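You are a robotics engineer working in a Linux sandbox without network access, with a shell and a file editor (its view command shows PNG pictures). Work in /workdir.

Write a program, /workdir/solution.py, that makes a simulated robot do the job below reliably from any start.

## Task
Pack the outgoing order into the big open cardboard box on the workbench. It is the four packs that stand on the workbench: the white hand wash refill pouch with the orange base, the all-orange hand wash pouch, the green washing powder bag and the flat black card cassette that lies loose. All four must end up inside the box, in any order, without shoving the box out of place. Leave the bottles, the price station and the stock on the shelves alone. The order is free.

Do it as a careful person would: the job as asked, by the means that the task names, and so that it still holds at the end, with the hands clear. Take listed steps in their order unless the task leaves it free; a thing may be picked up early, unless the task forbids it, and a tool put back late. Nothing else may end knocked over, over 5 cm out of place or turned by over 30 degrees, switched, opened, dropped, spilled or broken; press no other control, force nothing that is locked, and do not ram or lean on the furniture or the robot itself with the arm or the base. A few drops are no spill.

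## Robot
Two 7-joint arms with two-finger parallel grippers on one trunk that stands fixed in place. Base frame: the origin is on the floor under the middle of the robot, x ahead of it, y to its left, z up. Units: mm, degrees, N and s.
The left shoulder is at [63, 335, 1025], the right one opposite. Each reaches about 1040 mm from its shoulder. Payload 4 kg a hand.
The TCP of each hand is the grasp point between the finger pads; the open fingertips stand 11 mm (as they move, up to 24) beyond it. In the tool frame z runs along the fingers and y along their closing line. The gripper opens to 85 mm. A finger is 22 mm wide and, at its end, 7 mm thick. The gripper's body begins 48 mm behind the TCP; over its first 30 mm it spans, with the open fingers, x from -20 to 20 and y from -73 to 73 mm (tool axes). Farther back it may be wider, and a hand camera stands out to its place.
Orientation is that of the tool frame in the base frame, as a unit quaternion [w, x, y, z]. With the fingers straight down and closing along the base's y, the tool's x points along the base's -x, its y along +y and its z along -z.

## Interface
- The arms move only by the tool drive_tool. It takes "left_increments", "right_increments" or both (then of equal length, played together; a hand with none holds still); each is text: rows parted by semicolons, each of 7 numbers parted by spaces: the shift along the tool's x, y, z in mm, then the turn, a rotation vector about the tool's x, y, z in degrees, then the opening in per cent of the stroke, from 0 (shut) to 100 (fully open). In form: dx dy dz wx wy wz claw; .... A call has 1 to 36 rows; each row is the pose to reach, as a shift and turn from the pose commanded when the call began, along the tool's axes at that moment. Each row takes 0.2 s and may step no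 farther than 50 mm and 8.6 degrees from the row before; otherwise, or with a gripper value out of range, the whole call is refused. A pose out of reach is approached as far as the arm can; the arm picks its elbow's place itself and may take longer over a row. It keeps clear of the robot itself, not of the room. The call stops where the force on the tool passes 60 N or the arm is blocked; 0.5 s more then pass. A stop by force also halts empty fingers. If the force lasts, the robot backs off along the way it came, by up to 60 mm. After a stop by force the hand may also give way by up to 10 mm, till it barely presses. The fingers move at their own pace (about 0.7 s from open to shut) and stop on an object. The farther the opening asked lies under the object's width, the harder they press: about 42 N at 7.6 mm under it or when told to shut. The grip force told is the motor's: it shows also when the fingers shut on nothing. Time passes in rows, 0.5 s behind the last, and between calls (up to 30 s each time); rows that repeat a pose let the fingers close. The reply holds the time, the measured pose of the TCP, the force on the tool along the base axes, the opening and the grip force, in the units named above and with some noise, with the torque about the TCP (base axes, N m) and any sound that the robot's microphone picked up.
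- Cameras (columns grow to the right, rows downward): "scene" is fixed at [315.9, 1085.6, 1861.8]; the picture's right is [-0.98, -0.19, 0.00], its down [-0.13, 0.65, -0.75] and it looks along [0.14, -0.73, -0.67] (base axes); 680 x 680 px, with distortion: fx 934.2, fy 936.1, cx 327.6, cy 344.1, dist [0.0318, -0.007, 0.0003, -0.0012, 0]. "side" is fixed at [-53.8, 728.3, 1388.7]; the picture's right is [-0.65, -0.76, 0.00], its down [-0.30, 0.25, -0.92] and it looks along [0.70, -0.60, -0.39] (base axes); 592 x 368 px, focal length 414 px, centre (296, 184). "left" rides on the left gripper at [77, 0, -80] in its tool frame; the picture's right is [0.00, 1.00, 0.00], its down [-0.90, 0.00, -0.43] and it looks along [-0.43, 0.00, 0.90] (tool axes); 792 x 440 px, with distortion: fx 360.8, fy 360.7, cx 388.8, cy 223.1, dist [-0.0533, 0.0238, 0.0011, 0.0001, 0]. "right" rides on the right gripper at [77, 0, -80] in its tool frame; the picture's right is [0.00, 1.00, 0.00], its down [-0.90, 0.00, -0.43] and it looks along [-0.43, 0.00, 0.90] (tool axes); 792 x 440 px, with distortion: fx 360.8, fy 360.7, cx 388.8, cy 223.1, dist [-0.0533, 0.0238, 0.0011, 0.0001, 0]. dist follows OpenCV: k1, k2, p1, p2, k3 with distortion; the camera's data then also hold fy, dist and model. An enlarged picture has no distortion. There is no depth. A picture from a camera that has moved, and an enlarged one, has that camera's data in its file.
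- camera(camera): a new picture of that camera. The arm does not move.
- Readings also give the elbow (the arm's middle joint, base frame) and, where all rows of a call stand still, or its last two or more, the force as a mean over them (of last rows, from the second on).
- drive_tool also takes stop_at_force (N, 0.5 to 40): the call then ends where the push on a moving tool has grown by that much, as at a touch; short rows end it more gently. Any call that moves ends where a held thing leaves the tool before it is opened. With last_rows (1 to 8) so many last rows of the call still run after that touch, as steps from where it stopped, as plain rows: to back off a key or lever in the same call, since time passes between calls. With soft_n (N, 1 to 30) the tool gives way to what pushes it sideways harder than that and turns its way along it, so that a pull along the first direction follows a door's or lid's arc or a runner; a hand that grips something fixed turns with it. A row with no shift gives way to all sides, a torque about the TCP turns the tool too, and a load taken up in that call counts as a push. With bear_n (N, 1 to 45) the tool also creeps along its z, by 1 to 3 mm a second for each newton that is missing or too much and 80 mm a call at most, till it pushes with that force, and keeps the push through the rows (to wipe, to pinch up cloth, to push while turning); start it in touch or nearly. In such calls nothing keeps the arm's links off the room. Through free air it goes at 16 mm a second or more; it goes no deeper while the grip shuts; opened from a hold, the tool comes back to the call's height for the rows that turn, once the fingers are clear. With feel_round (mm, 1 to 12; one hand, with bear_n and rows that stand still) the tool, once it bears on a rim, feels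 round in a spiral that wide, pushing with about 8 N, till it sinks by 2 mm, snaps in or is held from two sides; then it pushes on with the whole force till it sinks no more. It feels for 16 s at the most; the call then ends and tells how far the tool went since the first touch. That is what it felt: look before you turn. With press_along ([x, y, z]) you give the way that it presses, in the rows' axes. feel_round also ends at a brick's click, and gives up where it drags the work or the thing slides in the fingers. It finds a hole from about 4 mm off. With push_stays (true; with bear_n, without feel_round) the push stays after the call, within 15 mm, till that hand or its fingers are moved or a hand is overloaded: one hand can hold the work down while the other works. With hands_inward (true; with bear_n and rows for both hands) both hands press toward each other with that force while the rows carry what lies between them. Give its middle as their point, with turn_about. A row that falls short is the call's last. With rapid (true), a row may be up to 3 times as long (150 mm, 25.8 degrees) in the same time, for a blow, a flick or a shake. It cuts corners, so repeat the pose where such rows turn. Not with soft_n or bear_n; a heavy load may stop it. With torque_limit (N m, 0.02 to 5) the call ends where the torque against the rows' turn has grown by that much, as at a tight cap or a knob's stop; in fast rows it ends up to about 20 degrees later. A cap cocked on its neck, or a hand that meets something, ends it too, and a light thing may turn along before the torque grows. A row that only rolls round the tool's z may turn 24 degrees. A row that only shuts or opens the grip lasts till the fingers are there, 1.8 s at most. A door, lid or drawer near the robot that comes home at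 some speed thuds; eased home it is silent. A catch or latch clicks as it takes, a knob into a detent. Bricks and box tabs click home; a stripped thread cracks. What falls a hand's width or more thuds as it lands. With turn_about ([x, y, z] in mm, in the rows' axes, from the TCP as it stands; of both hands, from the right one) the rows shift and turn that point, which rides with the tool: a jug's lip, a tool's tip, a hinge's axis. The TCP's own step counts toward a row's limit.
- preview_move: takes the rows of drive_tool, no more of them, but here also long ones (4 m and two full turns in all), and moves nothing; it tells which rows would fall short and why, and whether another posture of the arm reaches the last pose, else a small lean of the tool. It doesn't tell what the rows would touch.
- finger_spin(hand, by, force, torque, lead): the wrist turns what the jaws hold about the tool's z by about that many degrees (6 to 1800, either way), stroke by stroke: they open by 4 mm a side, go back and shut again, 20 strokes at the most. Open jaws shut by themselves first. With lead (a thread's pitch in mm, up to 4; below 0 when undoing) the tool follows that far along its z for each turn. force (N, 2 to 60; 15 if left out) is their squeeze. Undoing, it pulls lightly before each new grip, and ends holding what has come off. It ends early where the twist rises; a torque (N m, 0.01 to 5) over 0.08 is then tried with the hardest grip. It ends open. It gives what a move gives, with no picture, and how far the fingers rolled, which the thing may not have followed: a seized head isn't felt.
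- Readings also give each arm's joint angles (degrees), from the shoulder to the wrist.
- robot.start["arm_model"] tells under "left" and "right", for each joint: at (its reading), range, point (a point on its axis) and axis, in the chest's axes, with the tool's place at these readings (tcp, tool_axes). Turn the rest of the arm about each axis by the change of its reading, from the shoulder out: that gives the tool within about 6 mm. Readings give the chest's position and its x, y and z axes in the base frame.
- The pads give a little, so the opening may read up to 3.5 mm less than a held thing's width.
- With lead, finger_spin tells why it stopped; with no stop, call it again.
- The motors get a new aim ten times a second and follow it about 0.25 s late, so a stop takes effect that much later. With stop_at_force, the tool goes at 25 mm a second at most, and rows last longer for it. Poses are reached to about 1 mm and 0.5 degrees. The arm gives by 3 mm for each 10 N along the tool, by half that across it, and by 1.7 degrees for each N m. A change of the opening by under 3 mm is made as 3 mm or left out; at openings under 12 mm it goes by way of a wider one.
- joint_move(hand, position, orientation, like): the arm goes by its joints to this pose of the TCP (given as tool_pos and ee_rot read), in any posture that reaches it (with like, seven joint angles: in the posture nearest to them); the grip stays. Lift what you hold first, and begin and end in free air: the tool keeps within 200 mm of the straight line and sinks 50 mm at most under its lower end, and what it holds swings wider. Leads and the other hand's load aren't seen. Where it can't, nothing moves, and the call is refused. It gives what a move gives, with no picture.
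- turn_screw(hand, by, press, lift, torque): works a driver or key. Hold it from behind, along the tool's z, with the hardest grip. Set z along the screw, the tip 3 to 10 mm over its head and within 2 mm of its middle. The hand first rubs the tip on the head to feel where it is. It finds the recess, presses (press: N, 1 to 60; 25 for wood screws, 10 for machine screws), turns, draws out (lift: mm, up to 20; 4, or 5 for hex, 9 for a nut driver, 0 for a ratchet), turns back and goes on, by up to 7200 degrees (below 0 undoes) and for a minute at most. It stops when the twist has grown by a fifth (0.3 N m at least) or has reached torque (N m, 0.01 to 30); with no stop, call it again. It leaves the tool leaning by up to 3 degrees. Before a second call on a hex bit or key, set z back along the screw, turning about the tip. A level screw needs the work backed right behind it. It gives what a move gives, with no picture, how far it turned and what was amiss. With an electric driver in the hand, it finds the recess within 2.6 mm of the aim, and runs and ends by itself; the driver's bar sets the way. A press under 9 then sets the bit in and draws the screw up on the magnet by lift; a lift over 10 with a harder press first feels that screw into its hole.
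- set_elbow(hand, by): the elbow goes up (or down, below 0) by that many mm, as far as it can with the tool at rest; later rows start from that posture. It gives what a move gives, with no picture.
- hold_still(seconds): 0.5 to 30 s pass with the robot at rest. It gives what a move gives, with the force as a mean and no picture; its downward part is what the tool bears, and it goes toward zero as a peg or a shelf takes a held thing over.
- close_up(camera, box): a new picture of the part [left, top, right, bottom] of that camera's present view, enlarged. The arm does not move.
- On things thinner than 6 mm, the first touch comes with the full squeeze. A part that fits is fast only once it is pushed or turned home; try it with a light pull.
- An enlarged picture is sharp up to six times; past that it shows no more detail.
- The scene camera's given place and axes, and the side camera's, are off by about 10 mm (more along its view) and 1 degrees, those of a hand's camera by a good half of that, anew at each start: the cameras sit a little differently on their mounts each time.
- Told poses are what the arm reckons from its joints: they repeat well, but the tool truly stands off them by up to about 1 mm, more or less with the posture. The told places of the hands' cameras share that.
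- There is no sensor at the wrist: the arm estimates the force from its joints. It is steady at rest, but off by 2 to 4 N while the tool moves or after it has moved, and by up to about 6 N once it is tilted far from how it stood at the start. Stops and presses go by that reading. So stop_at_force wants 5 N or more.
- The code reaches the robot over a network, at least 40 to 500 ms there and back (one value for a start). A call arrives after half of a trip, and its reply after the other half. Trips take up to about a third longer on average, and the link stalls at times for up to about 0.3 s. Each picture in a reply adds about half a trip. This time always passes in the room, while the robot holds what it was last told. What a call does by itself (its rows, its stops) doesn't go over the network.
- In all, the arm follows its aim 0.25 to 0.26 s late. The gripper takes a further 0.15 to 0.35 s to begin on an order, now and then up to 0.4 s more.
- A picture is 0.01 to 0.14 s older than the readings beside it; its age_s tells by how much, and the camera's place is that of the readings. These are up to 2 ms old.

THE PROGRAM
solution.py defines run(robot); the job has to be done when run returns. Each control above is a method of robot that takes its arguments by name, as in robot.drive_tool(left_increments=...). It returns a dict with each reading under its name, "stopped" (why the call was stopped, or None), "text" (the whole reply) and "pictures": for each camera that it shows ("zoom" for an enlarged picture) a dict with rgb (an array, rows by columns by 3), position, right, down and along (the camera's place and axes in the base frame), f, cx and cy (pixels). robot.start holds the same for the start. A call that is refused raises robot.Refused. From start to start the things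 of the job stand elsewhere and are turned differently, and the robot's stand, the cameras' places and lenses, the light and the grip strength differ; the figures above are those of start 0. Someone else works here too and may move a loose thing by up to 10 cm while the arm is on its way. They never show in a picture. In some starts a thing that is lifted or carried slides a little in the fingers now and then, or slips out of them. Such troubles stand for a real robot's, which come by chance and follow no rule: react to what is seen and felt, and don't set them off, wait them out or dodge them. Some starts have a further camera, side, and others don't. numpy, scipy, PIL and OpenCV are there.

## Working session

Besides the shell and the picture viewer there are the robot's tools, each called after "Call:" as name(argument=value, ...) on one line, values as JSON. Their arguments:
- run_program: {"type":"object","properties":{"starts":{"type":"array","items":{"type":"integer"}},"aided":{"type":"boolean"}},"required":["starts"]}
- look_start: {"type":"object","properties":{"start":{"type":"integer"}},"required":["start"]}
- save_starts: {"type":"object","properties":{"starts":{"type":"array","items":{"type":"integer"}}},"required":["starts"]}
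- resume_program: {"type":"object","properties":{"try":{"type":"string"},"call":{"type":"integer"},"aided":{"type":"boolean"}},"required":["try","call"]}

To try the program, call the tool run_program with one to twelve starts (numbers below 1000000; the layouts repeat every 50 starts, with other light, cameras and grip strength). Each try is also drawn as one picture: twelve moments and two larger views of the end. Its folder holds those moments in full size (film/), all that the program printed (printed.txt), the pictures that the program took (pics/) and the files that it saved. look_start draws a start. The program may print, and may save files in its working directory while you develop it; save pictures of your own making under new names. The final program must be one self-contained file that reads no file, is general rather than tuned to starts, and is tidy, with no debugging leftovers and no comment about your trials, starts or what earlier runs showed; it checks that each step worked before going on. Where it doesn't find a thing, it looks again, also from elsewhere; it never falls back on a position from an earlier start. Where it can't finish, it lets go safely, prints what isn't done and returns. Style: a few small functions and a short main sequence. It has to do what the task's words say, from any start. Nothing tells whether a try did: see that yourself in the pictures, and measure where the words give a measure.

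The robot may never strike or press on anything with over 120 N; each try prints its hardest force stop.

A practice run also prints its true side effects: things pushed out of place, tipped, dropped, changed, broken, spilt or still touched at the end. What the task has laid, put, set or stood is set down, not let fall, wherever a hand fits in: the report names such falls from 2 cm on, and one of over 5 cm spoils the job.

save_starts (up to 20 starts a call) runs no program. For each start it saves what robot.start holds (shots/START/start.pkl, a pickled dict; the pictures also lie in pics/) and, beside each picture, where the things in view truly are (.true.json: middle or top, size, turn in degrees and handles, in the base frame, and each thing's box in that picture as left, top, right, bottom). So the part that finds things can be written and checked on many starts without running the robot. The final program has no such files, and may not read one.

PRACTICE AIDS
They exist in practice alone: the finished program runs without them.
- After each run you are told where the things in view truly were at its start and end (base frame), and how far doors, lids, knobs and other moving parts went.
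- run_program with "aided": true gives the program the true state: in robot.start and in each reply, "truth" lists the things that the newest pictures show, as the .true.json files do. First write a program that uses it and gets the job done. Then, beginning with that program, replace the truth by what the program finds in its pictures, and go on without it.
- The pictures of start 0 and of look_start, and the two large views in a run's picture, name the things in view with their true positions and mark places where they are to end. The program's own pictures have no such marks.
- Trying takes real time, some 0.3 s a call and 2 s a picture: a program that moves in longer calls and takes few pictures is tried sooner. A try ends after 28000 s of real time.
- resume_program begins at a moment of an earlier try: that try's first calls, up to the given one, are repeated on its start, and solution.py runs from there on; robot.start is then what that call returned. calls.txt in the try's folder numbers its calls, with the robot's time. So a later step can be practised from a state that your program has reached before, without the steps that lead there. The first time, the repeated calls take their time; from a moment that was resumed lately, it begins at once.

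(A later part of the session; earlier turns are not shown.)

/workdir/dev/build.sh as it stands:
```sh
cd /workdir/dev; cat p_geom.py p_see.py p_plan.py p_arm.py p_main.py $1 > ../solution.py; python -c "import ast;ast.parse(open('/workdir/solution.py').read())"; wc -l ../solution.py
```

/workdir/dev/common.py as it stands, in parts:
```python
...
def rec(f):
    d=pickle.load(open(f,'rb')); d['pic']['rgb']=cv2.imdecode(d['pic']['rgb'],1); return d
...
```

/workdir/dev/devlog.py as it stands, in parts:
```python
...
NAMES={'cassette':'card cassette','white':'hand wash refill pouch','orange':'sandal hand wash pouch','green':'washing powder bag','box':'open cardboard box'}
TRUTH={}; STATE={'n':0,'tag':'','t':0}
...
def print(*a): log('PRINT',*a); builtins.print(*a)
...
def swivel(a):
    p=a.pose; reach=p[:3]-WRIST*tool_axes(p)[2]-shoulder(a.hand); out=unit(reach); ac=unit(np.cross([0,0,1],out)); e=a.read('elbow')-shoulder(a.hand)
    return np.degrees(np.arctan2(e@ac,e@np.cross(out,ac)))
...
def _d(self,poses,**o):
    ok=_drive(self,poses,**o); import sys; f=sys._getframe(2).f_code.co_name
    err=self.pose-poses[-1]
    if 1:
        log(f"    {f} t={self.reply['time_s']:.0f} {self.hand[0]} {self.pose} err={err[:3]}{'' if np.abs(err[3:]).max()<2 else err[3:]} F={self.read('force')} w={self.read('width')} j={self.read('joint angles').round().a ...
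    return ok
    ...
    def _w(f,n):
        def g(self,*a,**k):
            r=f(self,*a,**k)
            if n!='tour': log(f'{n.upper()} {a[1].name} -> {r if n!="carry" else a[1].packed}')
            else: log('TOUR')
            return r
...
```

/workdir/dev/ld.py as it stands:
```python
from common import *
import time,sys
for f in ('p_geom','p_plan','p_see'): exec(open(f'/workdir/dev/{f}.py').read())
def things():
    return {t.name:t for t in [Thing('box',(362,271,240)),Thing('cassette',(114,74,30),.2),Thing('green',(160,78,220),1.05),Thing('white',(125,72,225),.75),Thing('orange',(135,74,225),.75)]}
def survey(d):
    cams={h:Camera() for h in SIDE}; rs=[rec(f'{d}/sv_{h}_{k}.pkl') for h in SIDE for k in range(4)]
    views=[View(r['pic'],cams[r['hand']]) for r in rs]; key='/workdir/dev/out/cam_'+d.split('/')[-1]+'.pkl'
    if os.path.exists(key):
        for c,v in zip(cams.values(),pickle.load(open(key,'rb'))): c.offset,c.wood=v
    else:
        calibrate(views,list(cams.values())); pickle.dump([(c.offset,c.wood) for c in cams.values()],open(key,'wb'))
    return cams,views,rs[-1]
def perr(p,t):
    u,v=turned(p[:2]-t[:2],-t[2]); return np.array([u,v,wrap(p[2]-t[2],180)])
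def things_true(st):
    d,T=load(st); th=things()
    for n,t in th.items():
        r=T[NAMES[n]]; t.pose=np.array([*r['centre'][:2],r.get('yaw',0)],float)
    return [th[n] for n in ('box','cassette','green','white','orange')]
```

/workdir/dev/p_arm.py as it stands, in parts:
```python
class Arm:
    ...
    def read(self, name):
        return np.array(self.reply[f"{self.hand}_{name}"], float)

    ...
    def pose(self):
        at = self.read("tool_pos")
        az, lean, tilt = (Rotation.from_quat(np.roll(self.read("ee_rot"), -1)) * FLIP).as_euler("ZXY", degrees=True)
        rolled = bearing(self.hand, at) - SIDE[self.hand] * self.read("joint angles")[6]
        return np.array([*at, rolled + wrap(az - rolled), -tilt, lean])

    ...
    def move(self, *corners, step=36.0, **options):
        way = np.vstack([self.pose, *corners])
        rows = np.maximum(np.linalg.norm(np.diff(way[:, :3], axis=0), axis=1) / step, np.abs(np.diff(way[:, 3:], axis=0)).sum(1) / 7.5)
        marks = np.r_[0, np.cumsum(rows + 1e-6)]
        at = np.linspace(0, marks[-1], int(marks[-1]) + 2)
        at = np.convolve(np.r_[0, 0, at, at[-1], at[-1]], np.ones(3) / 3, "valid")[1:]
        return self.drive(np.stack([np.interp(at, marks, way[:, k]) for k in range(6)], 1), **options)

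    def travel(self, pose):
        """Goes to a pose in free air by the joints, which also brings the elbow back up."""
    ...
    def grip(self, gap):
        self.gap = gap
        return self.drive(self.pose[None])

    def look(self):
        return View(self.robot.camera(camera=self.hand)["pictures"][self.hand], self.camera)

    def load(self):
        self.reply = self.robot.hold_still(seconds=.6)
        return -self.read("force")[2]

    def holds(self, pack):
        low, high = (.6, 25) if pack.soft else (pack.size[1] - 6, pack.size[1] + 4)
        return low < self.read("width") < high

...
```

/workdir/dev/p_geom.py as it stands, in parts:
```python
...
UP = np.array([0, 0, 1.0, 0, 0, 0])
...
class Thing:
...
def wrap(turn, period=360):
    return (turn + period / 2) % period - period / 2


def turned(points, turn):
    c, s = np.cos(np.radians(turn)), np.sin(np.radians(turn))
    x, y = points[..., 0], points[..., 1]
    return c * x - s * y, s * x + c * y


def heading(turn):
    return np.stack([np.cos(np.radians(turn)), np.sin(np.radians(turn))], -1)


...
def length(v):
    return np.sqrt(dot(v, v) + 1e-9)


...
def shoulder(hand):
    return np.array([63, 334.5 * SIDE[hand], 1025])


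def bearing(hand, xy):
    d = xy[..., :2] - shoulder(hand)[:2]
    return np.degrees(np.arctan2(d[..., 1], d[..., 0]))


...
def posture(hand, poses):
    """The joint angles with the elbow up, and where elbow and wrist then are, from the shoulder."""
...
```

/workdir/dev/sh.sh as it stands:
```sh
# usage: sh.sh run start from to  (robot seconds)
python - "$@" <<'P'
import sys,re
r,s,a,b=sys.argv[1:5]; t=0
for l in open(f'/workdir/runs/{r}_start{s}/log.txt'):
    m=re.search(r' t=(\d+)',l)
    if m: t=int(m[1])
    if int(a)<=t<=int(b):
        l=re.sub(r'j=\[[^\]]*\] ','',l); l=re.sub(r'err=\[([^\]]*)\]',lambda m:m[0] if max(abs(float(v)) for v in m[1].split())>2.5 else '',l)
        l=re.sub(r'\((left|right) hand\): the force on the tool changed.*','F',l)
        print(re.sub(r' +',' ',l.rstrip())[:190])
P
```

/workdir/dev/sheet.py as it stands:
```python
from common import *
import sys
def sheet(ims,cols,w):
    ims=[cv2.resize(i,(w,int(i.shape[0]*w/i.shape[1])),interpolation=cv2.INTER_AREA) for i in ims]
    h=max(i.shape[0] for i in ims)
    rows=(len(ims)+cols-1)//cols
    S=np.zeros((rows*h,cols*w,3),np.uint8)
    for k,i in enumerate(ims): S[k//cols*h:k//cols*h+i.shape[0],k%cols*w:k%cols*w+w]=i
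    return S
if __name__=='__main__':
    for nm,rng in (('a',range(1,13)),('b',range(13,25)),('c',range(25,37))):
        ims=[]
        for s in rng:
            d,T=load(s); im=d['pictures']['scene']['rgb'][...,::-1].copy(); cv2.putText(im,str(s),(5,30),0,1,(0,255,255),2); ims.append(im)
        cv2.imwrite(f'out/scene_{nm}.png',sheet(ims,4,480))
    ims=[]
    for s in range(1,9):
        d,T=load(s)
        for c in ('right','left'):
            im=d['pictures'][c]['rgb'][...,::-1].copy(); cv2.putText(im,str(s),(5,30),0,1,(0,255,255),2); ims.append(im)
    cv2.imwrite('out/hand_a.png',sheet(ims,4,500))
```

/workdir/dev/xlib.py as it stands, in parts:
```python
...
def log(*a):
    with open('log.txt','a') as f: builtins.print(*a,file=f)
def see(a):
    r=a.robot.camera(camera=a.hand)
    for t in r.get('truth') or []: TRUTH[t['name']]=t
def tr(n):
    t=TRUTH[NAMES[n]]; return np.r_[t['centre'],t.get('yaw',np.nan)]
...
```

```bash
cd /workdir/dev; cat xlib.py; cat x3.py; cat cy.py; grep -n "moment\|torque\|sag" e*.py old_*.py | head -20
```

```text
import traceback, builtins
np.set_printoptions(precision=1,suppress=True,linewidth=200)
NAMES={'cassette':'card cassette','white':'hand wash refill pouch','orange':'sandal hand wash pouch','green':'washing powder bag','box':'open cardboard box'}
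TRUTH={}
def log(*a):
    with open('log.txt','a') as f: builtins.print(*a,file=f)
def see(a):
    r=a.robot.camera(camera=a.hand)
    for t in r.get('truth') or []: TRUTH[t['name']]=t
def tr(n):
    t=TRUTH[NAMES[n]]; return np.r_[t['centre'],t.get('yaw',np.nan)]
def guard(f):
    def g(robot):
        for t in robot.start.get('truth') or []: TRUTH[t['name']]=t
        try: f(robot)
        except Exception: log('CRASH',traceback.format_exc())
    return g
NAME='green'; HAND='left'; TOP=980; MID=870; N=30
def params(rng):
    tilt=rng.choice([5,10,15,25]); c,n=heading(tilt)
    return dict(depth=round(min(47,52*c-20*n)),tilt=tilt,ask=rng.choice([0,3.5]),lean=rng.choice([0,15,30]))
@guard
def run(robot):
    rng=np.random.default_rng(int(abs(robot.start['left_tool_pos'][0]*10))+SEED)
    a=Arm(robot,HAND)
    a.travel(np.array([500,450,1320,10,38,0.])*a.mirror); see(a)
    g=tr(NAME)[[0,1,3]]; home=g.copy()
    a.grip(0); log('STRENGTH',a.read('gripper_force')); a.grip(85)
    for cyc in range(N):
        P=params(rng); depth,tilt,ask,lean=(P[k] for k in('depth','tilt','ask','lean'))
        out=bearing(HAND,g); az=out+wrap(g[2]-out,180)
        G=np.r_[g[:2]+rng.uniform(-5,5)*heading(az)+rng.uniform(-3,3)*heading(az+90),TOP-depth,az,tilt,0]
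        a.gap=60
        if cyc%5==0: a.travel(G+150*UP)
        a.move(G+85*UP,step=25); f0=a.read('force')[2]; a.move(G,step=12); push=a.read('force')[2]-f0
        a.grip(ask); w=[a.read('width')]; gf=[a.read('gripper_force')]
        D=G.copy(); D[:2]+=home[:2]-g[:2]
        S=G+150*UP+[-60,0,0,30,0,lean*np.sign(heading(out-az)[1])]
        ok=a.move(G+50*UP,S,step=25); w+=[a.read('width')]; gf+=[a.read('gripper_force')]
        ok=ok and a.move(S+[0,-60*SIDE[HAND],0,-60,0,0],S,step=25)
        if ok and cyc<8:
            a.load(); see(a); log('SWAY',depth,ask,a.pose[5].round(),np.array([*turned(tr(NAME)[:2]-a.pose[:2],-a.pose[3]),tr(NAME)[2]-a.pose[2]]))
        ok=ok and a.move(D+60*UP,step=15)
        head=['CYC',depth,tilt,ask,lean,'push',round(push),'gf',*gf,a.read('gripper_force'),'w',*w,a.read('width')]
        see(a); sink=a.pose[2]-G[2]-(tr(NAME)[2]-MID)
        if not ok or sink>55:
            log(*head,'LOST',round(sink),a.reply['stopped']); a.gap=60; a.move(G+150*UP); see(a)
        else:
            D[2]=G[2]+sink-rng.choice([0,4])
            a.move(D,step=10); a.grip(45); a.move(D+40*UP,step=6,stop_at_force=7); F=a.read('force')[2]-f0-(9 if a.reply['stopped'] else 0)
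            tried=[]
            while F<-4.5 and len(tried)<8:
                tried.append(round(F))
                a.move(D-(sink+8)*UP,step=10)
                if len(tried)>2: a.move(D,D+[0,0,0,0,20,0],D-[0,0,0,0,20,0],D)
                a.move(D+40*UP,step=6,stop_at_force=7); F=a.read('force')[2]-f0-(9 if a.reply['stopped'] else 0)
            log(*head,'sink',round(sink),'SNAG' if tried else '',*tried)
            if F<-5: return
            a.move(D+110*UP); see(a)
        if abs(tr(NAME)[2]-MID)>6: log('FELL',tr(NAME)); return
        g[:2]=tr(NAME)[:2]
SEED=2
import sys,glob,numpy as np
R=[]
for run in sys.argv[1:]:
  for d in sorted(glob.glob(f'/workdir/runs/{run}_*')):
    S=0;n=0
    for l in open(d+'/log.txt'):
        t=l.split()
        if t[0]=='STRENGTH': S=float(t[1])
        elif t[0]=='CYC':
            n+=1
            R.append([S,*map(float,t[1:5]),float(t[6]),*map(float,t[8:11]),*map(float,t[12:15]),float(t[16]),'LOST' in t,'SNAG' in t])
            if 'LOST' in t or 'SNAG' in t: print('  ',d[-7:],n,l.strip()[:150])
        elif t[0]=='SWAY': continue
        else: print('  ',d[-7:],l.strip()[:150])
    print(d[-11:],'strength',S,'cycles',n)
R=np.array(R,float); np.save('out/cy.npy',R)
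cols=dict(S=0,depth=1,tilt=2,ask=3,lean=4)
def tab(*keys):
    print(keys,'n push gf0 gf2 w0 w2 collapsed sink(mean,max) lost snag')
    K=R[:,[cols[k] for k in keys]]
    for u in np.unique(K,axis=0):
        m=(K==u).all(1); r=R[m]; h=r[r[:,13]==0]
        if len(h): print(u,len(r),*[f'{v:.0f}' for v in (r[:,5].mean(),r[:,6].mean(),h[:,8].mean(),r[:,9].mean(),h[:,11].mean(),(h[:,11]<3).sum(),h[:,12].mean(),h[:,12].max(),r[:,13].sum(),r[:,14].sum())])
tab('ask','depth'); tab('ask','lean'); tab('ask','S')
```

```bash
cd /workdir/dev; cat > x4.py <<'E'
NAME='green'; HAND='left'; TOP=980; MID=870; N=10
def mom(p,kg=1.05):
    j,e,w=posture(HAND,p); return length((1.98*e+1.94*w+(1.05+kg)*(p[:3]-shoulder(HAND)))[:2])*9.81e-3
@guard
def run(robot):
    rng=np.random.default_rng(int(abs(robot.start['left_tool_pos'][0]*10)))
    a=Arm(robot,HAND)
    a.travel(np.array([500,450,1320,10,38,0.])*a.mirror); see(a)
    g=tr(NAME)[[0,1,3]]; home=g.copy()
    a.grip(0); log('STRENGTH',a.read('gripper_force')); a.grip(85)
    for cyc,L in enumerate([0,30,45,55,65,75,45,55,65,75]):
        tilt=12; depth=47
        out=bearing(HAND,g); az=out+wrap(g[2]-out,180)
        G=np.r_[g[:2],TOP-depth,az,tilt,0]
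        a.gap=60
        a.travel(G+270*UP+[0,0,0,0,0,25*np.sin(np.radians(out-az))])
        a.move(G+85*UP,step=25); a.move(G,step=12)
        a.grip(0)
        def note(tag,want):
            see(a); p=a.pose; u,v=turned(tr(NAME)[:2]-p[:2],-p[3])
            log(f'  {tag} t={a.reply["time_s"]:.0f} L={L} err={(p-want)} mom={mom(want):.1f} r={length(want[:2]-shoulder(HAND)[:2]):.0f} w={a.read("width")} gf={a.read("gripper_force")} uv={u:.0f},{v:.0f} sink={p[2]-G[2]-(tr(NAME)[2]-MID):.0f} F={a.read("force")} {a.reply["stopped"] or ""}'[:230])
        S=np.r_[shoulder(HAND)[:2]+480*heading(out),1215,az,tilt,0]
        ok=a.move(G+50*UP,S,step=25); note('lift',S)
        if L==0:
            for k in range(3): a.reply=robot.hold_still(seconds=15); note('wait',S)
        else:
            sg=1 if out>az else -1
            F=np.r_[0,0,1215,-10-90*sg,tilt,L*sg]
            for r in range(1000,500,-5):
                F[:2]=shoulder(HAND)[:2]+r*heading(-10)
                if length(posture(HAND,F)[2])<725: break
            S2=np.r_[shoulder(HAND)[:2]+560*heading(-10),1215,F[3],tilt,20*sg]
            ok=ok and a.move(S2,step=25); a.move(F,step=25); a.load(); note('far ',F)
            if cyc in(3,5): a.look(); robot.camera(camera='scene')
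            a.move(S2,S,step=25); note('back',S)
        if not a.holds(Thing('green',(160,78,220))): log('LOST'); return
        sink=a.pose[2]-G[2]-(tr(NAME)[2]-MID)
        D=G.copy(); D[:2]+=home[:2]-g[:2]; D[2]+=sink-3
        a.move(D+60*UP,step=25); a.move(D,step=10); a.grip(45); a.move(D+40*UP,step=6,stop_at_force=7)
        if a.reply['stopped']: log('SNAG'); a.move(D-(sink+8)*UP,step=10)
        a.move(D+110*UP); see(a)
        if abs(tr(NAME)[2]-MID)>6: log('FELL',tr(NAME)); return
        g[:2]=tr(NAME)[:2]
E
cat p_geom.py p_see.py p_plan.py p_arm.py xlib.py x4.py > ../solution.py
```

```text
(no output)
```

Call:
run_program(starts=[0,8], aided=true)

```text
start 0: the program ran to its end; ended at 395 s after 159 calls; force stops 0; side effects: carton was pushed out of place; picture: runs/046_start0/film.png
truly, at the start (base frame, mm): card cassette middle [554.0, 319.0, 775.0], turned -165.0 degrees; open cardboard box middle [716.0, 21.0, 880.0], turned 78.0 degrees; sandal hand wash pouch middle [514.0, -434.0, 872.0], turned -136.0 degrees; washing powder bag middle [611.0, 484.0, 870.0], turned 58.0 degrees; hand wash refill pouch middle [768.0, -329.0, 872.0], turned -101.0 degrees
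truly, at the end (base frame, mm): card cassette middle [554.0, 319.0, 775.0], turned -165.0 degrees; open cardboard box middle [561.0, 15.0, 880.0], turned 107.0 degrees; sandal hand wash pouch middle [514.0, -434.0, 872.0], turned -136.0 degrees; washing powder bag middle [602.0, 517.0, 863.0]; hand wash refill pouch middle [768.0, -329.0, 872.0], turned -101.0 degrees; bottle cap middle [1009.0, 486.0, 970.0], turned -80.0 degrees; bottle cap middle [1020.0, 370.0, 942.0], turned -110.0 degrees
truly, parts that move: left workbench drawer slides from 0 (shut) to 475 (open) mm: 0 at the start, 0 to 0 on the way, 0 at the end

start 8: the program ran to its end; ended at 237 s after 95 calls; force stops 1, the hardest at 60 N; side effects: carton was pushed out of place; powder was dropped, not set down; washing powder bag was let fall 19 cm into its place; picture: runs/046_start8/film.png
truly, at the start (base frame, mm): card cassette middle [442.0, 297.0, 775.0], turned 110.0 degrees; open cardboard box middle [869.0, 80.0, 880.0], turned -97.0 degrees; sandal hand wash pouch middle [482.0, -403.0, 872.0], turned 117.0 degrees; washing powder bag middle [646.0, 460.0, 870.0], turned -68.0 degrees; hand wash refill pouch middle [577.0, -217.0, 872.0], turned 58.0 degrees
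truly, at the end (base frame, mm): card cassette middle [423.0, 305.0, 775.0], turned 105.0 degrees; open cardboard box middle [778.0, 237.0, 880.0], turned -67.0 degrees; sandal hand wash pouch middle [482.0, -403.0, 872.0], turned 117.0 degrees; washing powder bag middle [685.0, 240.0, 871.0]; hand wash refill pouch middle [577.0, -217.0, 872.0], turned 58.0 degrees; bottle cap middle [928.0, 377.0, 943.0], turned -122.0 degrees; bottle cap middle [909.0, 486.0, 970.0], turned -80.0 degrees
truly, parts that move: left workbench drawer slides from 0 (shut) to 475 (open) mm: 0 at the start, 0 to 0 on the way, 0 at the end
```

```bash
cd /workdir/dev; sh build.sh devlog.py; for s in 0 8; do sed 's/  */ /g' ../runs/046_start$s/log.txt | cut -c1-170; done; ls ../runs/046_start0/pics | grep scene
```

```text
827 ../solution.py
STRENGTH 33.5
 lift t=28 L=0 err=[-0.5 -0. 2.7 -0.1 0.1 0.1] mom=20.8 r=480 w=4.8 gf=40.4 uv=-3,-4 sink=4 F=[-1.3 -0.4 -9.4] 
 wait t=44 L=0 err=[-0.8 0.1 2.4 0.2 -0.2 -0. ] mom=20.8 r=480 w=1.2 gf=36.2 uv=7,7 sink=16 F=[-2.1 -1.5 -8.3] 
 wait t=60 L=0 err=[-0.9 0.3 2.7 -0. -0.1 0.1] mom=20.8 r=480 w=1.6 gf=35.7 uv=5,-1 sink=24 F=[-1. -1.4 -8.9] 
 wait t=76 L=0 err=[-0.9 -0.2 1.8 0.1 0.1 -0.3] mom=20.8 r=480 w=1.6 gf=35.3 uv=3,1 sink=36 F=[-1.1 -2. -8.7] 
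 lift t=104 L=30 err=[-0.2 -1.2 0.3 -0. -0. 0.1] mom=20.8 r=480 w=4.4 gf=40.3 uv=-3,-5 sink=3 F=[-3.8 -1.4 -8.7] 
 far t=112 L=30 err=[ 0.2 -1.4 -0.2 0.2 0. 0.4] mom=30.7 r=710 w=2.0 gf=37.1 uv=-11,-17 sink=6 F=[ -1.3 -2.3 -11.3] 
 back t=118 L=30 err=[ 0. 0.7 -2.5 0.4 0.1 0.1] mom=20.8 r=480 w=1.2 gf=35.0 uv=-2,4 sink=14 F=[-1.7 -2.9 -6.7] 
 lift t=147 L=45 err=[-0.6 0.3 0.4 0.2 -0. 0. ] mom=20.7 r=480 w=4.8 gf=40.6 uv=-5,-6 sink=3 F=[-0.9 -1.1 -7.5] 
 far t=156 L=45 err=[-0.1 1.1 1.5 0.3 0.3 0.4] mom=34.0 r=809 w=1.6 gf=36.5 uv=-5,-22 sink=2 F=[ -1.9 -1.3 -11. ] 
 back t=162 L=45 err=[ 1.6 1. -0.2 -0.6 -0.3 -0.4] mom=20.7 r=480 w=2.0 gf=39.5 uv=4,9 sink=17 F=[-0.1 -2.6 -5.6] 
SNAG
 lift t=194 L=55 err=[-1. 0.2 -0.1 -0.4 -0.2 -0. ] mom=20.8 r=480 w=4.4 gf=39.9 uv=-1,-3 sink=4 F=[-2.8 -0.6 -9.3] 
 far t=203 L=55 err=[ 15. -1.2 -214.5 -1.2 1.9 15.3] mom=36.1 r=869 w=2.4 gf=36.8 uv=-5,-20 sink=4 F=[ 0.3 -2.8 -5.5] 
 back t=211 L=55 err=[ 0.9 1.3 -3.9 0.1 0.2 -0.6] mom=20.8 r=480 w=1.6 gf=36.3 uv=-5,5 sink=16 F=[-0.5 -1. -8.8] 
 lift t=239 L=65 err=[-0.8 1.1 -0.4 -0.1 -0. -0.2] mom=20.7 r=480 w=4.4 gf=39.5 uv=-6,-3 sink=6 F=[ -1. -0.8 -10.5] 
 far t=250 L=65 err=[ 10.6 -1.6 -297.1 -2.3 2.7 19.2] mom=37.9 r=920 w=2.4 gf=37.3 uv=-7,-25 sink=-9 F=[-1. -1.1 1.1] 
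 back t=252 L=65 err=[ 420.3 -291.6 -295.9 19.4 3.3 -42.7] mom=20.7 r=480 w=3.2 gf=38.6 uv=-6,-36 sink=-6 F=[-0.1 -0.2 -4.6] stopped in row 5 (left hand): the arm was blo
 lift t=283 L=75 err=[ 0.4 1.9 0.8 -0.2 -0.3 -0.4] mom=20.8 r=480 w=1.6 gf=36.8 uv=-5,3 sink=13 F=[-0.1 -1.6 -7.9] 
 far t=292 L=75 err=[ 10.1 -6. -260.1 -2.7 2.7 16.6] mom=39.5 r=960 w=1.2 gf=36.0 uv=6,-18 sink=26 F=[-2.6 0.3 -3.7] 
 back t=296 L=75 err=[ 379.7 -275.8 -262.4 18.6 4.2 -44. ] mom=20.8 r=480 w=1.6 gf=35.7 uv=2,-23 sink=27 F=[-0.2 2. 0.1] stopped in row 8 (left hand): the arm was blocked
 lift t=324 L=45 err=[-0.4 -0.5 0.7 -0. 0. -0.1] mom=20.7 r=480 w=1.6 gf=36.6 uv=5,8 sink=14 F=[-1.8 -2.1 -8.6] 
 far t=333 L=45 err=[-0.8 0.1 -2.3 -0.3 0.2 0. ] mom=34.0 r=809 w=1.6 gf=36.6 uv=1,-19 sink=16 F=[ -1.6 -2.5 -10.6] 
 back t=338 L=45 err=[ 0.3 0.3 2.5 0.2 -0.2 0.1] mom=20.7 r=480 w=1.2 gf=35.5 uv=5,0 sink=20 F=[-0.7 -0.1 -8. ] 
 lift t=369 L=55 err=[-0. -0.8 -1.8 -0. -0.3 -0. ] mom=20.7 r=480 w=1.6 gf=36.2 uv=7,7 sink=13 F=[-1.3 0.2 -8.3] 
 far t=378 L=55 err=[ 9.9 -6.2 -274.9 -2.8 2.7 19.9] mom=36.1 r=869 w=1.6 gf=36.8 uv=1,-17 sink=13 F=[-1.8 -2.2 -3.9] 
 back t=381 L=55 err=[ 308.4 -274.4 -263.4 19.5 3.5 -26. ] mom=20.7 r=480 w=1.6 gf=36.5 uv=0,-19 sink=14 F=[-0.8 -1.2 -8.6] stopped in row 8 (left hand): the arm was bloc
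FELL [602. 517. 863. nan]
STRENGTH 26.3
 lift t=28 L=0 err=[-0.4 1.2 1.4 -0. 0.1 -0. ] mom=22.3 r=480 w=8.1 gf=31.9 uv=6,2 sink=1 F=[ -1.7 -1.4 -10.3] 
 wait t=44 L=0 err=[-0.1 1.3 1.6 -0. 0.1 -0. ] mom=22.3 r=480 w=7.5 gf=32.3 uv=7,2 sink=2 F=[ -0.7 -0.5 -11. ] 
 wait t=60 L=0 err=[-0.1 1.3 1.6 -0. 0.1 -0. ] mom=22.3 r=480 w=8.1 gf=31.3 uv=10,2 sink=2 F=[ -0.7 -0.6 -11.1] 
 wait t=75 L=0 err=[-0.1 1.3 1.6 -0. 0.1 -0. ] mom=22.3 r=480 w=8.1 gf=32.1 uv=10,2 sink=2 F=[ -0.7 -0.5 -11.1] 
 lift t=104 L=30 err=[-0.1 0.6 0.5 -0.5 -0.1 0.3] mom=22.2 r=480 w=6.4 gf=31.9 uv=-0,-1 sink=4 F=[ 1.3 -2.7 -9.5] 
 far t=112 L=30 err=[ 0.4 -0.6 0.3 -0.2 -0.3 0.2] mom=30.7 r=710 w=5.2 gf=30.6 uv=0,13 sink=5 F=[-0.1 -1.4 -9.7] 
 back t=117 L=30 err=[-0.5 1. -0.1 -0.1 0. 0.2] mom=22.2 r=480 w=2.3 gf=27.0 uv=8,2 sink=15 F=[ 0.4 -1.8 -9.3] 
 lift t=144 L=45 err=[0.7 0.3 2.2 0.1 0. 0. ] mom=22.3 r=480 w=6.8 gf=31.6 uv=-2,-6 sink=5 F=[ 0.1 -1.6 -12.2] 
 far t=152 L=45 err=[-0.2 0.5 -1.3 -0.1 -0.2 -0.1] mom=34.0 r=809 w=2.3 gf=27.3 uv=-2,23 sink=7 F=[-0.4 -0.5 -8.8] 
 back t=158 L=45 err=[ 0.7 -0.3 0.9 0. 0.5 0.5] mom=22.3 r=480 w=1.6 gf=26.5 uv=-11,-0 sink=24 F=[ -1. -1.6 -10.2] 
 lift t=184 L=55 err=[-0.9 0. 0.6 0.1 -0.1 0.2] mom=22.3 r=480 w=6.8 gf=31.5 uv=-4,-4 sink=5 F=[-0.5 -2.6 -9.4] 
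 far t=192 L=55 err=[ 16. -3.4 -234.5 1.7 2.6 -15.6] mom=36.1 r=869 w=2.9 gf=27.9 uv=-9,24 sink=36 F=[-0.9 -2.8 -5.5] stopped (left hand): the arm was blocked; the comman
 back t=196 L=55 err=[ 273.6 -228.4 -258.2 -30.4 3.3 23.2] mom=22.3 r=480 w=2.9 gf=28.4 uv=-12,18 sink=17 F=[ 1.4 -3.3 -12. ] stopped in row 9 (left hand): the arm was bl
SNAG
 lift t=224 L=65 err=[ -3.1 1.9 -10.7 0. 0.5 1.1] mom=22.4 r=480 w=1.6 gf=26.3 uv=10,9 sink=60 F=[ 1.6 -0.9 -10.3] 
 far t=233 L=65 err=[ 3.9 -0.8 -32.4 1.5 1.6 -2. ] mom=37.9 r=920 w=1.6 gf=26.7 uv=13,-18 sink=40 F=[-2.3 -1. -3.8] 
 back t=237 L=65 err=[ 105. -211.7 1.2 -32. -0. 22.8] mom=22.4 r=480 w=0.0 gf=24.6 uv=-19,49 sink=282 F=[ 0.1 -1.2 0.4] stopped in row 16 (left hand): the held thing left
LOST
000_scene.json
000_scene.png
095_scene.json
095_scene.png
141_scene.json
141_scene.png
```

```bash
cd /workdir/dev; cat v2.py; cat mont.py; cat t_dbg.py; ls ../runs/045_start18/ ../runs/045_start18/film | tr '\n' ' '; sh sh.sh 045 18 270 290
```

```text
from common import *
from sheet import sheet
import sys
ims=[]
for f in sys.argv[2:]:
    im=rec(f)['pic']['rgb'][...,::-1].copy(); cv2.putText(im,f[-40:],(5,22),0,0.7,(0,255,255),2); ims.append(im)
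c=int(sys.argv[1])
cv2.imwrite('out/v2.png',sheet(ims,c,min(792,1800//c)))
import sys,cv2
from sheet import sheet
out,cols,w=sys.argv[1],int(sys.argv[2]),int(sys.argv[3])
ims=[]
for f in sys.argv[4:]:
    im=cv2.imread(f); cv2.putText(im,'/'.join(f.split('/')[-3:]).replace('/pics','').replace('/film',''),(5,22),0,0.7,(0,255,255),2); ims.append(im)
cv2.imwrite(out,sheet(ims,cols,w))
from ld import *
from sheet import sheet
def draw(v,t,p,col=(255,0,255),im=None):
    im=v.rgb[...,::-1].copy() if im is None else im
    ch,sp=outline(t)
    for c in ch: cv2.polylines(im,[np.int32(v.project(placed(np.array(c),p))*4).clip(-1e5,1e5).astype(np.int32)],False,col,1,cv2.LINE_AA,2)
    return im
if __name__=='__main__':
  ims=[]
  for a in sys.argv[1:]:
    d,n=a.split(':'); cams,views,r=survey('/workdir/runs/'+d); t=things()[n]; p=tp(r,n)
    print([c.offset for c in cams.values()],[c.wood for c in cams.values()])
    p,_=minimise(lambda x:-match(t,views,x,1),p,[3,3,2]); print(perr(p,tp(r,n)),_,match(t,views,p[None],0))
    for v in views:
        c=v.project(np.r_[p[:2],760+t.size[2]*.7]).astype(int)
        if not(0<c[0]<792 and 0<c[1]<440): continue
        print('  ',[x[0].round(2) for x in likeness(t,[v],p[None],1)])
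        im=draw(v,t,p); m=v.evidence[1].reshape(440,792,-1); m=np.uint8(255*np.dstack([m[...,0]+m[...,3]*.5,m[...,0]+m[...,1]+m[...,2]*.5,m[...,0]+m[...,2]]).clip(0,1))
        ims.append(np.vstack([cv2.getRectSubPix(x,(180,180),c.astype(float)) for x in(im,m)]))
  cv2.imwrite('out/v2.png',sheet(ims,9,200))
../runs/045_start18/: calls.txt film film.png log.txt pics printed.txt solution.py v000_start.pkl v001_tour.pkl v002_tour.pkl v003_tour.pkl v004_tour.pkl v005_tour.pkl v006_tour.pkl v007_tour.pkl v008_tour.pkl v009_tour.pkl v010_tour.pkl v011_tour.pkl v012_tour.pkl v013_tour.pkl v014_tour.pkl v015_tour.pkl v016_tour.pkl v017_spot.pkl v018_spot.pkl v019_spot.pkl v020_review.pkl v021_review.pkl v022_tour.pkl v023_tour.pkl v024_tour.pkl v025_tour.pkl v026_tour.pkl v027_tour.pkl v028_tour.pkl v029_tour.pkl v030_spot.pkl v031_review.pkl v032_review.pkl v033_tour.pkl v034_tour.pkl v035_tour.pkl v036_tour.pkl v037_tour.pkl v038_tour.pkl v039_tour.pkl v040_tour.pkl v041_tour.pkl v042_tour.pkl v043_tour.pkl v044_tour.pkl v045_tour.pkl v046_tour.pkl v047_tour.pkl v048_tour.pkl v049_spot.pkl v050_review.pkl v051_review.pkl  ../runs/045_start18/film: 00_0s.png 01_23s.png 02_71s.png 03_104s.png 04_141s.png 05_168s.png 06_215s.png 07_271s.png 08_321s.png 09_401s.png 10_474s.png 11_545s.png  travel t=271 r [ 499.9 -449.9 1320.3 -10. 37.9 0.3] sw=-1
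 travel t=274 l [ 753.4 302.6 1098.7 -1.1 21.5 18.7] sw=-0
 loc v30 green n=1 [804.6 362.9 174.3] s=1.52 was [804.2 363.2 174.4] err [-0.6 0.1 -0.7] z870
 travel t=278 l [ 772.6 363.3 1208.7 -5.8 28.4 -2.8] sw=6
 take t=287 l [ 804.7 365.5 1023.5 -5.7 21.1 -3.5] F=[ 1.7 -4. 2.5] w=60.3 sw=2
```

```bash
cd /workdir/dev; R=../runs/045_start18; python - <<'E'
from common import *
from sheet import sheet
R='/workdir/runs/045_start18/'
ims=[rec(R+f)['pic']['rgb'][...,::-1].copy() for f in ('v031_review.pkl','v032_review.pkl','v006_tour.pkl','v007_tour.pkl')]
a=cv2.imread(R+'film/08_321s.png'); print(a.shape)
s=sheet(ims,2,640); a=cv2.resize(a,(a.shape[1]*s.shape[0]//a.shape[0],s.shape[0]))
cv2.imwrite('out/v2.png',np.hstack([s,a]))
E
```

```text
(400, 640, 3)
```

View /workdir/dev/out/v2.png

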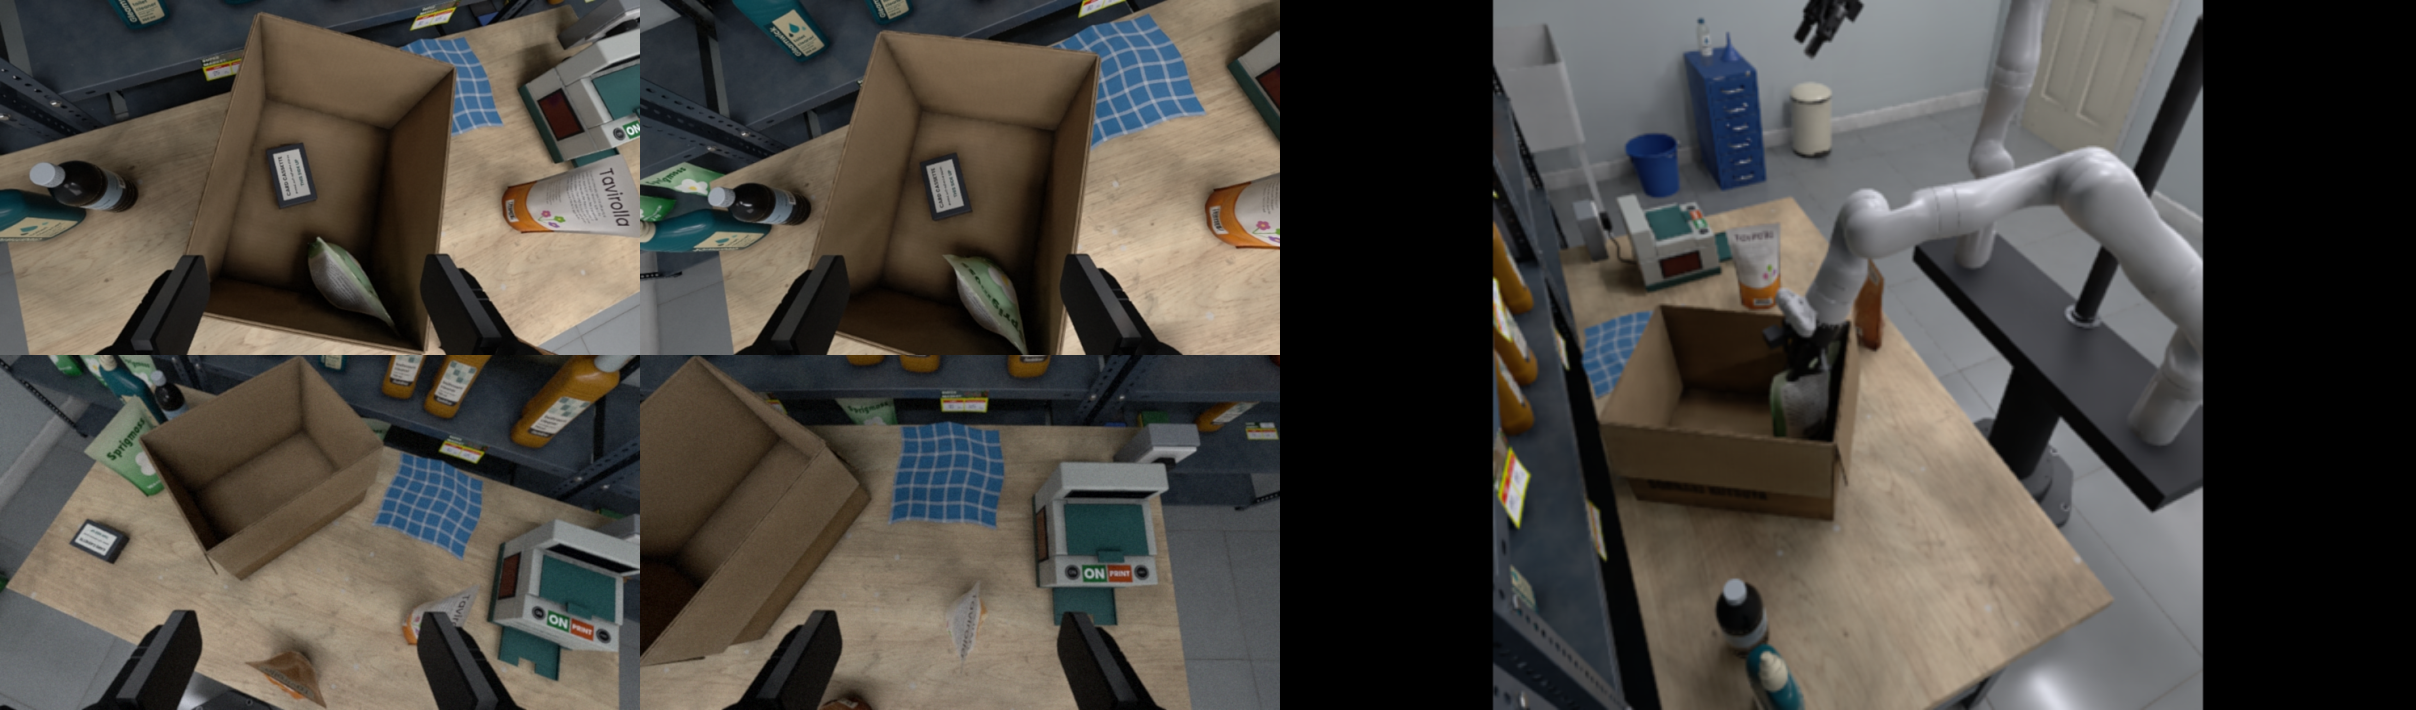

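```bash
cd /workdir/dev; python - <<'E'
s=open('devlog.py').read()
s=s.replace("""    err=self.pose-poses[-1]
    if 1:
""","""    err=self.pose-poses[-1]; x=''
    for t in self.reply.get('truth') or []: TRUTH[t['name']]=t
    if f in('carry','lower','let_go') and STATE.get('pack') and TRUTH:
        c=np.array(TRUTH[NAMES[STATE['pack']]]['centre']); b=TRUTH[NAMES['box']]
        x=f" uvz={np.r_[turned(c[:2]-self.pose[:2],-self.pose[3]),c[2]-self.pose[2]].round().astype(int)} box={b['centre'][:2]}{b.get('yaw')}"
    if 1:
""").replace("""sw={swivel(self):.0f} {'' if ok""","""sw={swivel(self):.0f}{x} {'' if ok""").replace("""            r=f(self,*a,**k)
""","""            if n!='tour': STATE['pack']=a[1].name
            r=f(self,*a,**k)
""")
open('devlog.py','w').write(s)
E
sh build.sh devlog.py; grep -n " 27[0-9]\.\| 28[0-9]\.\| 29[0-9]\.\| 30[0-9]\." ../runs/045_start18/calls.txt; grep PLAN ../runs/045_start18/log.txt
```

```text
832 ../solution.py
79:79 271.2 s joint_move
80:80 274.5 s joint_move
81:81 275.0 s camera
82:82 278.2 s joint_move
83:83 287.2 s drive_tool
84:84 291.9 s drive_tool
85:85 295.1 s drive_tool
86:86 298.9 s drive_tool
87:87 303.0 s drive_tool
88:88 304.5 s hold_still
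PLAN 2.4 1s ['cassette', 'green'] [ 22.  31.  -6. -14.   7.  -1. -19. -40.   9.   0.   2.  -8.  16.   9.]
PLAN 2.5 0s ['green'] [  4.  21. -27.  -5.  32.   8.  85.  50.  29.  -1.  20.  -4.  10.   9.]
PLAN 5.2 3s ['orange'] [11. 32. -1. -5. -3.  9. -5. 59. -9.  4. -5. 20. 17.  8.]
```

Call:
run_program(starts=[18,22], aided=true)

```text
start 18: the program ran to its end; ended at 513 s after 150 calls; force stops 0; side effects: none; picture: runs/047_start18/film.png
truly, at the start (base frame, mm): card cassette middle [586.0, 405.0, 775.0], turned 87.0 degrees; open cardboard box middle [852.0, 48.0, 880.0], turned 145.0 degrees; sandal hand wash pouch middle [488.0, -154.0, 872.0], turned -94.0 degrees; washing powder bag middle [804.0, 363.0, 870.0], turned -5.0 degrees; hand wash refill pouch middle [672.0, -381.0, 872.0], turned -10.0 degrees
truly, at the end (base frame, mm): card cassette middle [762.0, 48.0, 781.0], turned 179.0 degrees; open cardboard box middle [852.0, 48.0, 880.0], turned 145.0 degrees; sandal hand wash pouch middle [488.0, -154.0, 872.0], turned -94.0 degrees; washing powder bag middle [792.0, 151.0, 875.0]; hand wash refill pouch middle [672.0, -381.0, 872.0], turned -10.0 degrees
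truly, parts that move: price station power key slides from 0 (shut) to 2 (open) mm: -0 at the start, -0 to -0 on the way, -0 at the end
Not done: the white pack is not in the box.
Not done: the orange pack is not in the box.

start 22: the program ran to its end; ended at 526 s after 169 calls; force stops 0; side effects: none; picture: runs/047_start22/film.png
truly, at the start (base frame, mm): card cassette middle [556.0, 370.0, 775.0], turned 96.0 degrees; open cardboard box middle [863.0, 28.0, 880.0], turned 29.0 degrees; sandal hand wash pouch middle [561.0, -553.0, 872.0], turned 69.0 degrees; washing powder bag middle [698.0, 508.0, 870.0], turned -37.0 degrees; hand wash refill pouch middle [707.0, -329.0, 872.0], turned 124.0 degrees
truly, at the end (base frame, mm): card cassette middle [924.0, 28.0, 781.0], turned -3.0 degrees; open cardboard box middle [863.0, 29.0, 880.0], turned 29.0 degrees; sandal hand wash pouch middle [866.0, -45.0, 889.0]; washing powder bag middle [750.0, -29.0, 875.0]; hand wash refill pouch middle [802.0, 72.0, 877.0]
truly, parts that move: price station power key slides from 0 (shut) to 2 (open) mm: -0 at the start, -0 to -0 on the way, -0 at the end; price station lid turns from 0 (shut) to 92 (open) degrees: -0 at the start, -0 to -0 on the way, -0 at the end; price station print key slides from 0 (shut) to 2 (open) mm: -0 at the start, -0 to -0 on the way, -0 at the end
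```

```bash
cd /workdir/dev; python sm.py 047; for s in 18 22; do sh sh.sh 047 $s 0 2000 | grep -A9 "TAKE [gwo].* True" | grep "uvz\|TAKE" | sed 's/F=\[[^]]*\]//; s/err=\[[^]]*\]//' | cut -c1-150; done
```

```text
047_start18 T S:orange0.73[0.0, 0.0, -1.0] S:white0.47[2.0, 0.0, -2.0] T S:green0.79[0.0, -0.0, -0.0] S:orange0.47[2.0, -0.0, -2.0] S:white0.43[-2.0, -1.0, -1.0] P2.4/1s c3.6 c3.7 c2.3 TAKE cassette✗ T S:green0.70[-7.0, -1.0, -1.0] S:orange0.42[3.0, 8.0, -8.0] S:white0.56[2.0, 0.0, -2.0] P4.6/8s c3.7 c3.8 c2.3 ✓ T S:white0.49[205.0, 211.0, -87.0] S:orange0.52[1.0, 0.0, -3.0] P4.1/1s g1.6 ✓ T S:white0.48[-2.0, -0.0, -2.0] S:orange0.47[1.0, -0.0, -2.0] PRINT Not done: the white pack is not in the box. PRINT Not done: the orange pack is not in the box. sw18 c:2.4/1,2.3/1 g:1.5/4
047_start22 T P6.0/22s c3.5 c3.9 c3.3 STOP@carryt=89(slip) CARRY cassette✗ T P6.3/26s c3.5 c3.4 TAKE cassette✗ P5.6/19s c3.7 c3.8 c3.5 ✓ P5.2/12s g2.8 STOP@let_got=351 ✓ P4.6/5s w1.4 ✓ P6.8/6s o2.8 ✓ sw24 c:3.0/2,3.0/3,3.4/2,2.8/1 g:0.9/6,1.0/12,0.8/12 w:1.5/5,1.4/5 o:0.8/6
TAKE green -> True
 carry t=415 l [ 794.7 363.4 1210.7 -5.7 31.9 1. ]  w=5.6 sw=4 uvz=[ 6 0 -73] box=[852.0, 48.0]145.0
 carry t=418 l [ 792.5 137. 1210.7 2.7 34.2 -8.3]  w=4.3 sw=-1 uvz=[ 10 -5 -75] box=[852.0, 48.0]145.0
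 lower t=431 l [801.6 135.4 961.4 2.8 29. -6.3]   w=1.5 sw=-2 uvz=[ 0 5 -84] box=[852.0, 48.0]145.0
 let_go t=434 l [801.3 134.6 958.7 2.6 28.9 -6.1]   w=44.8 sw=-2 uvz=[ -7 13 -84] box=[852.0, 48.0]145.0
 let_go t=436 l [802. 135.8 954.5 2.6 29. -6.1]  w=44.8 sw=-2 uvz=[ -7 12 -80] box=[852.0, 48.0]145.0
 let_go t=440 l [801.7 135.8 996.6 3. 28.9 -6.4]  w=44.8 sw=-2 uvz=[ -8 15 -122] box=[852.0, 48.0]145.0
 carry t=444 l [ 793. 138.5 1210.5 2.6 34. -8.4]  w=44.8 sw=-0 uvz=[ 0 13 -336] box=[852.0, 48.0]145.0
TAKE green -> True
 carry t=324 l [ 683.5 496.7 1208.1 -37.6 24.6 9.2]  w=8.0 sw=3 uvz=[ 1 3 -70] box=[863.0, 28.0]29.0
 carry t=330 l [ 780.5 6.7 1205.4 6.2 28.2 -30.1]  w=4.9 sw=-2 uvz=[ 7 -17 -76] box=[863.0, 28.0]29.0
 lower t=342 l [782.4 6.1 956. 6.5 28.4 -30.6]   w=3.4 sw=-0 uvz=[ -1 -16 -80] box=[863.0, 28.0]29.0 STOP row 35 F
 let_go t=346 l [782.7 6.8 953.2 6.7 28.3 -30.6]   w=45.2 sw=-0 uvz=[ -8 -24 -79] box=[863.0, 28.0]29.0
 let_go t=348 l [783.6 5.7 948.7 6. 28.4 -30.7]  w=45.2 sw=1 uvz=[ -9 -23 -75] box=[863.0, 28.0]29.0
 let_go t=351 l [783.5 5.5 962.1 6.4 28.7 -30.3]   w=44.5 sw=-1 uvz=[-11 -20 -85] box=[863.0, 28.0]29.0 STOP row 6 F
 let_go t=354 l [783. 7.1 944.3 6.4 28.7 -30.9]   w=45.6 sw=1 uvz=[-13 -25 -71] box=[863.0, 28.0]29.0
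 let_go t=356 l [782.5 5.9 954.7 6.5 28.6 -30.7]  w=44.8 sw=0 uvz=[-16 -25 -80] box=[863.0, 28.0]29.0
TAKE white -> True
 carry t=409 r [ 707.7 -327.1 1219.2 -58.7 32.7 7.9]  w=2.7 sw=1 uvz=[ 4 9 -83] box=[863.0, 29.0]29.0
 carry t=414 r [ 726.7 31.5 1220.6 5.9 35.9 11.4]  w=1.5 sw=-17 uvz=[ 13 4 -85] box=[863.0, 29.0]29.0
 lower t=426 r [789. 64.4 967. 6.3 37.2 11.8]  w=1.5 sw=-12 uvz=[ 14 5 -86] box=[863.0, 29.0]29.0
 let_go t=428 r [789.5 65. 966.4 6.3 37.3 12.1]  w=44.8 sw=-12 uvz=[ 17 7 -89] box=[863.0, 29.0]29.0
 let_go t=430 r [789.2 64.3 960.9 6.3 37.3 12.1]  w=44.8 sw=-12 uvz=[ 17 7 -84] box=[863.0, 29.0]29.0
 let_go t=434 r [ 788.6 64.6 1002.6 6.2 36.9 11.5]  w=44.8 sw=-13 uvz=[ 14 6 -126] box=[863.0, 29.0]29.0
 carry t=437 r [ 725.9 30.4 1219.1 6.4 35.4 11.6]  w=44.8 sw=-17 uvz=[ 80 33 -342] box=[863.0, 29.0]29.0
TAKE orange -> True
 carry t=481 r [ 544.9 -545.7 1214.6 66.6 20.6 -7.6]  w=2.7 sw=-5 uvz=[ -5 -7 -73] box=[863.0, 29.0]29.0
 carry t=486 r [ 859.7 -42.7 1214. -37.1 27.5 44. ]   w=1.5 sw=19 uvz=[ 3 25 -71] box=[863.0, 29.0]29.0
 lower t=496 r [ 867. -43.1 1042.7 -38.1 26.2 43.7]   w=2.3 sw=15 uvz=[ 0 24 -74] box=[863.0, 29.0]29.0 STOP row 24 F
 lower t=501 r [866.7 -43.7 985.1 -38.2 26.2 43.6]   w=1.9 sw=13 uvz=[ 1 14 -80] box=[863.0, 29.0]29.0 STOP row 11 F
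 let_go t=504 r [866.7 -44.3 987.2 -38.1 26.4 43.5]  w=45.2 sw=13 uvz=[ -3 9 -89] box=[863.0, 29.0]29.0
 let_go t=505 r [867.1 -42.5 978.6 -37.9 26.5 43.6]  w=45.2 sw=13 uvz=[ -3 11 -88] box=[863.0, 29.0]29.0
 let_go t=509 r [ 867.1 -43.7 1018.5 -37.9 26. 43.4]  w=45.2 sw=13 uvz=[ 0 11 -122] box=[863.0, 29.0]29.0
```

```bash
cd /workdir/dev; cat > x5.py <<'E'
@guard
def run(robot):
    a=Arm(robot,'left'); a.gap=0
    def note():
        see(a); robot.camera(camera='scene'); p=a.pose; c=tr('green')
        log(p,'uvz',np.r_[turned(c[:2]-p[:2],-p[3]),c[2]-p[2]],tr('box'),a.read('width'),a.read('force'))
    note(); s=a.pose; e=np.array([740.4,59.9,1024.4,6.7,21.5,-10.8])
    for k in (.25,.5,.75,1): a.move(s+(e-s)*k,step=8); note()
E
cat p_geom.py p_see.py p_plan.py p_arm.py xlib.py x5.py > ../solution.py
```

```text
(no output)
```

Call:
resume_program(try="045_start18", call=87, aided=true)

```text
start 18: the program ran to its end; ended at 321 s after 14 calls; force stops 0; side effects: powder is still touched; picture: runs/048_start18/film.png
truly, at the start (base frame, mm): card cassette middle [586.0, 405.0, 775.0], turned 87.0 degrees; open cardboard box middle [852.0, 48.0, 880.0], turned 145.0 degrees; sandal hand wash pouch middle [488.0, -154.0, 872.0], turned -94.0 degrees; washing powder bag middle [804.0, 363.0, 870.0], turned -5.0 degrees; hand wash refill pouch middle [672.0, -381.0, 872.0], turned -10.0 degrees
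truly, at the end (base frame, mm): card cassette middle [903.0, 68.0, 781.0], turned -8.0 degrees; open cardboard box middle [852.0, 48.0, 880.0], turned 145.0 degrees; sandal hand wash pouch middle [488.0, -154.0, 872.0], turned -94.0 degrees; washing powder bag middle [736.0, 57.0, 938.0]; hand wash refill pouch middle [672.0, -381.0, 872.0], turned -10.0 degrees; bottle cap middle [970.0, 370.0, 942.0], turned -110.0 degrees; disinfectant bottle middle [970.0, 370.0, 853.0], turned -110.0 degrees
truly, parts that move: price station power key slides from 0 (shut) to 2 (open) mm: -0 at the start, -0 to -0 on the way, -0 at the end; left workbench drawer slides from 0 (shut) to 475 (open) mm: 0 at the start, 0 to 0 on the way, 0 at the end; middle workbench drawer slides from 0 (shut) to 475 (open) mm: 0 at the start, 0 to 0 on the way, 0 at the end
```

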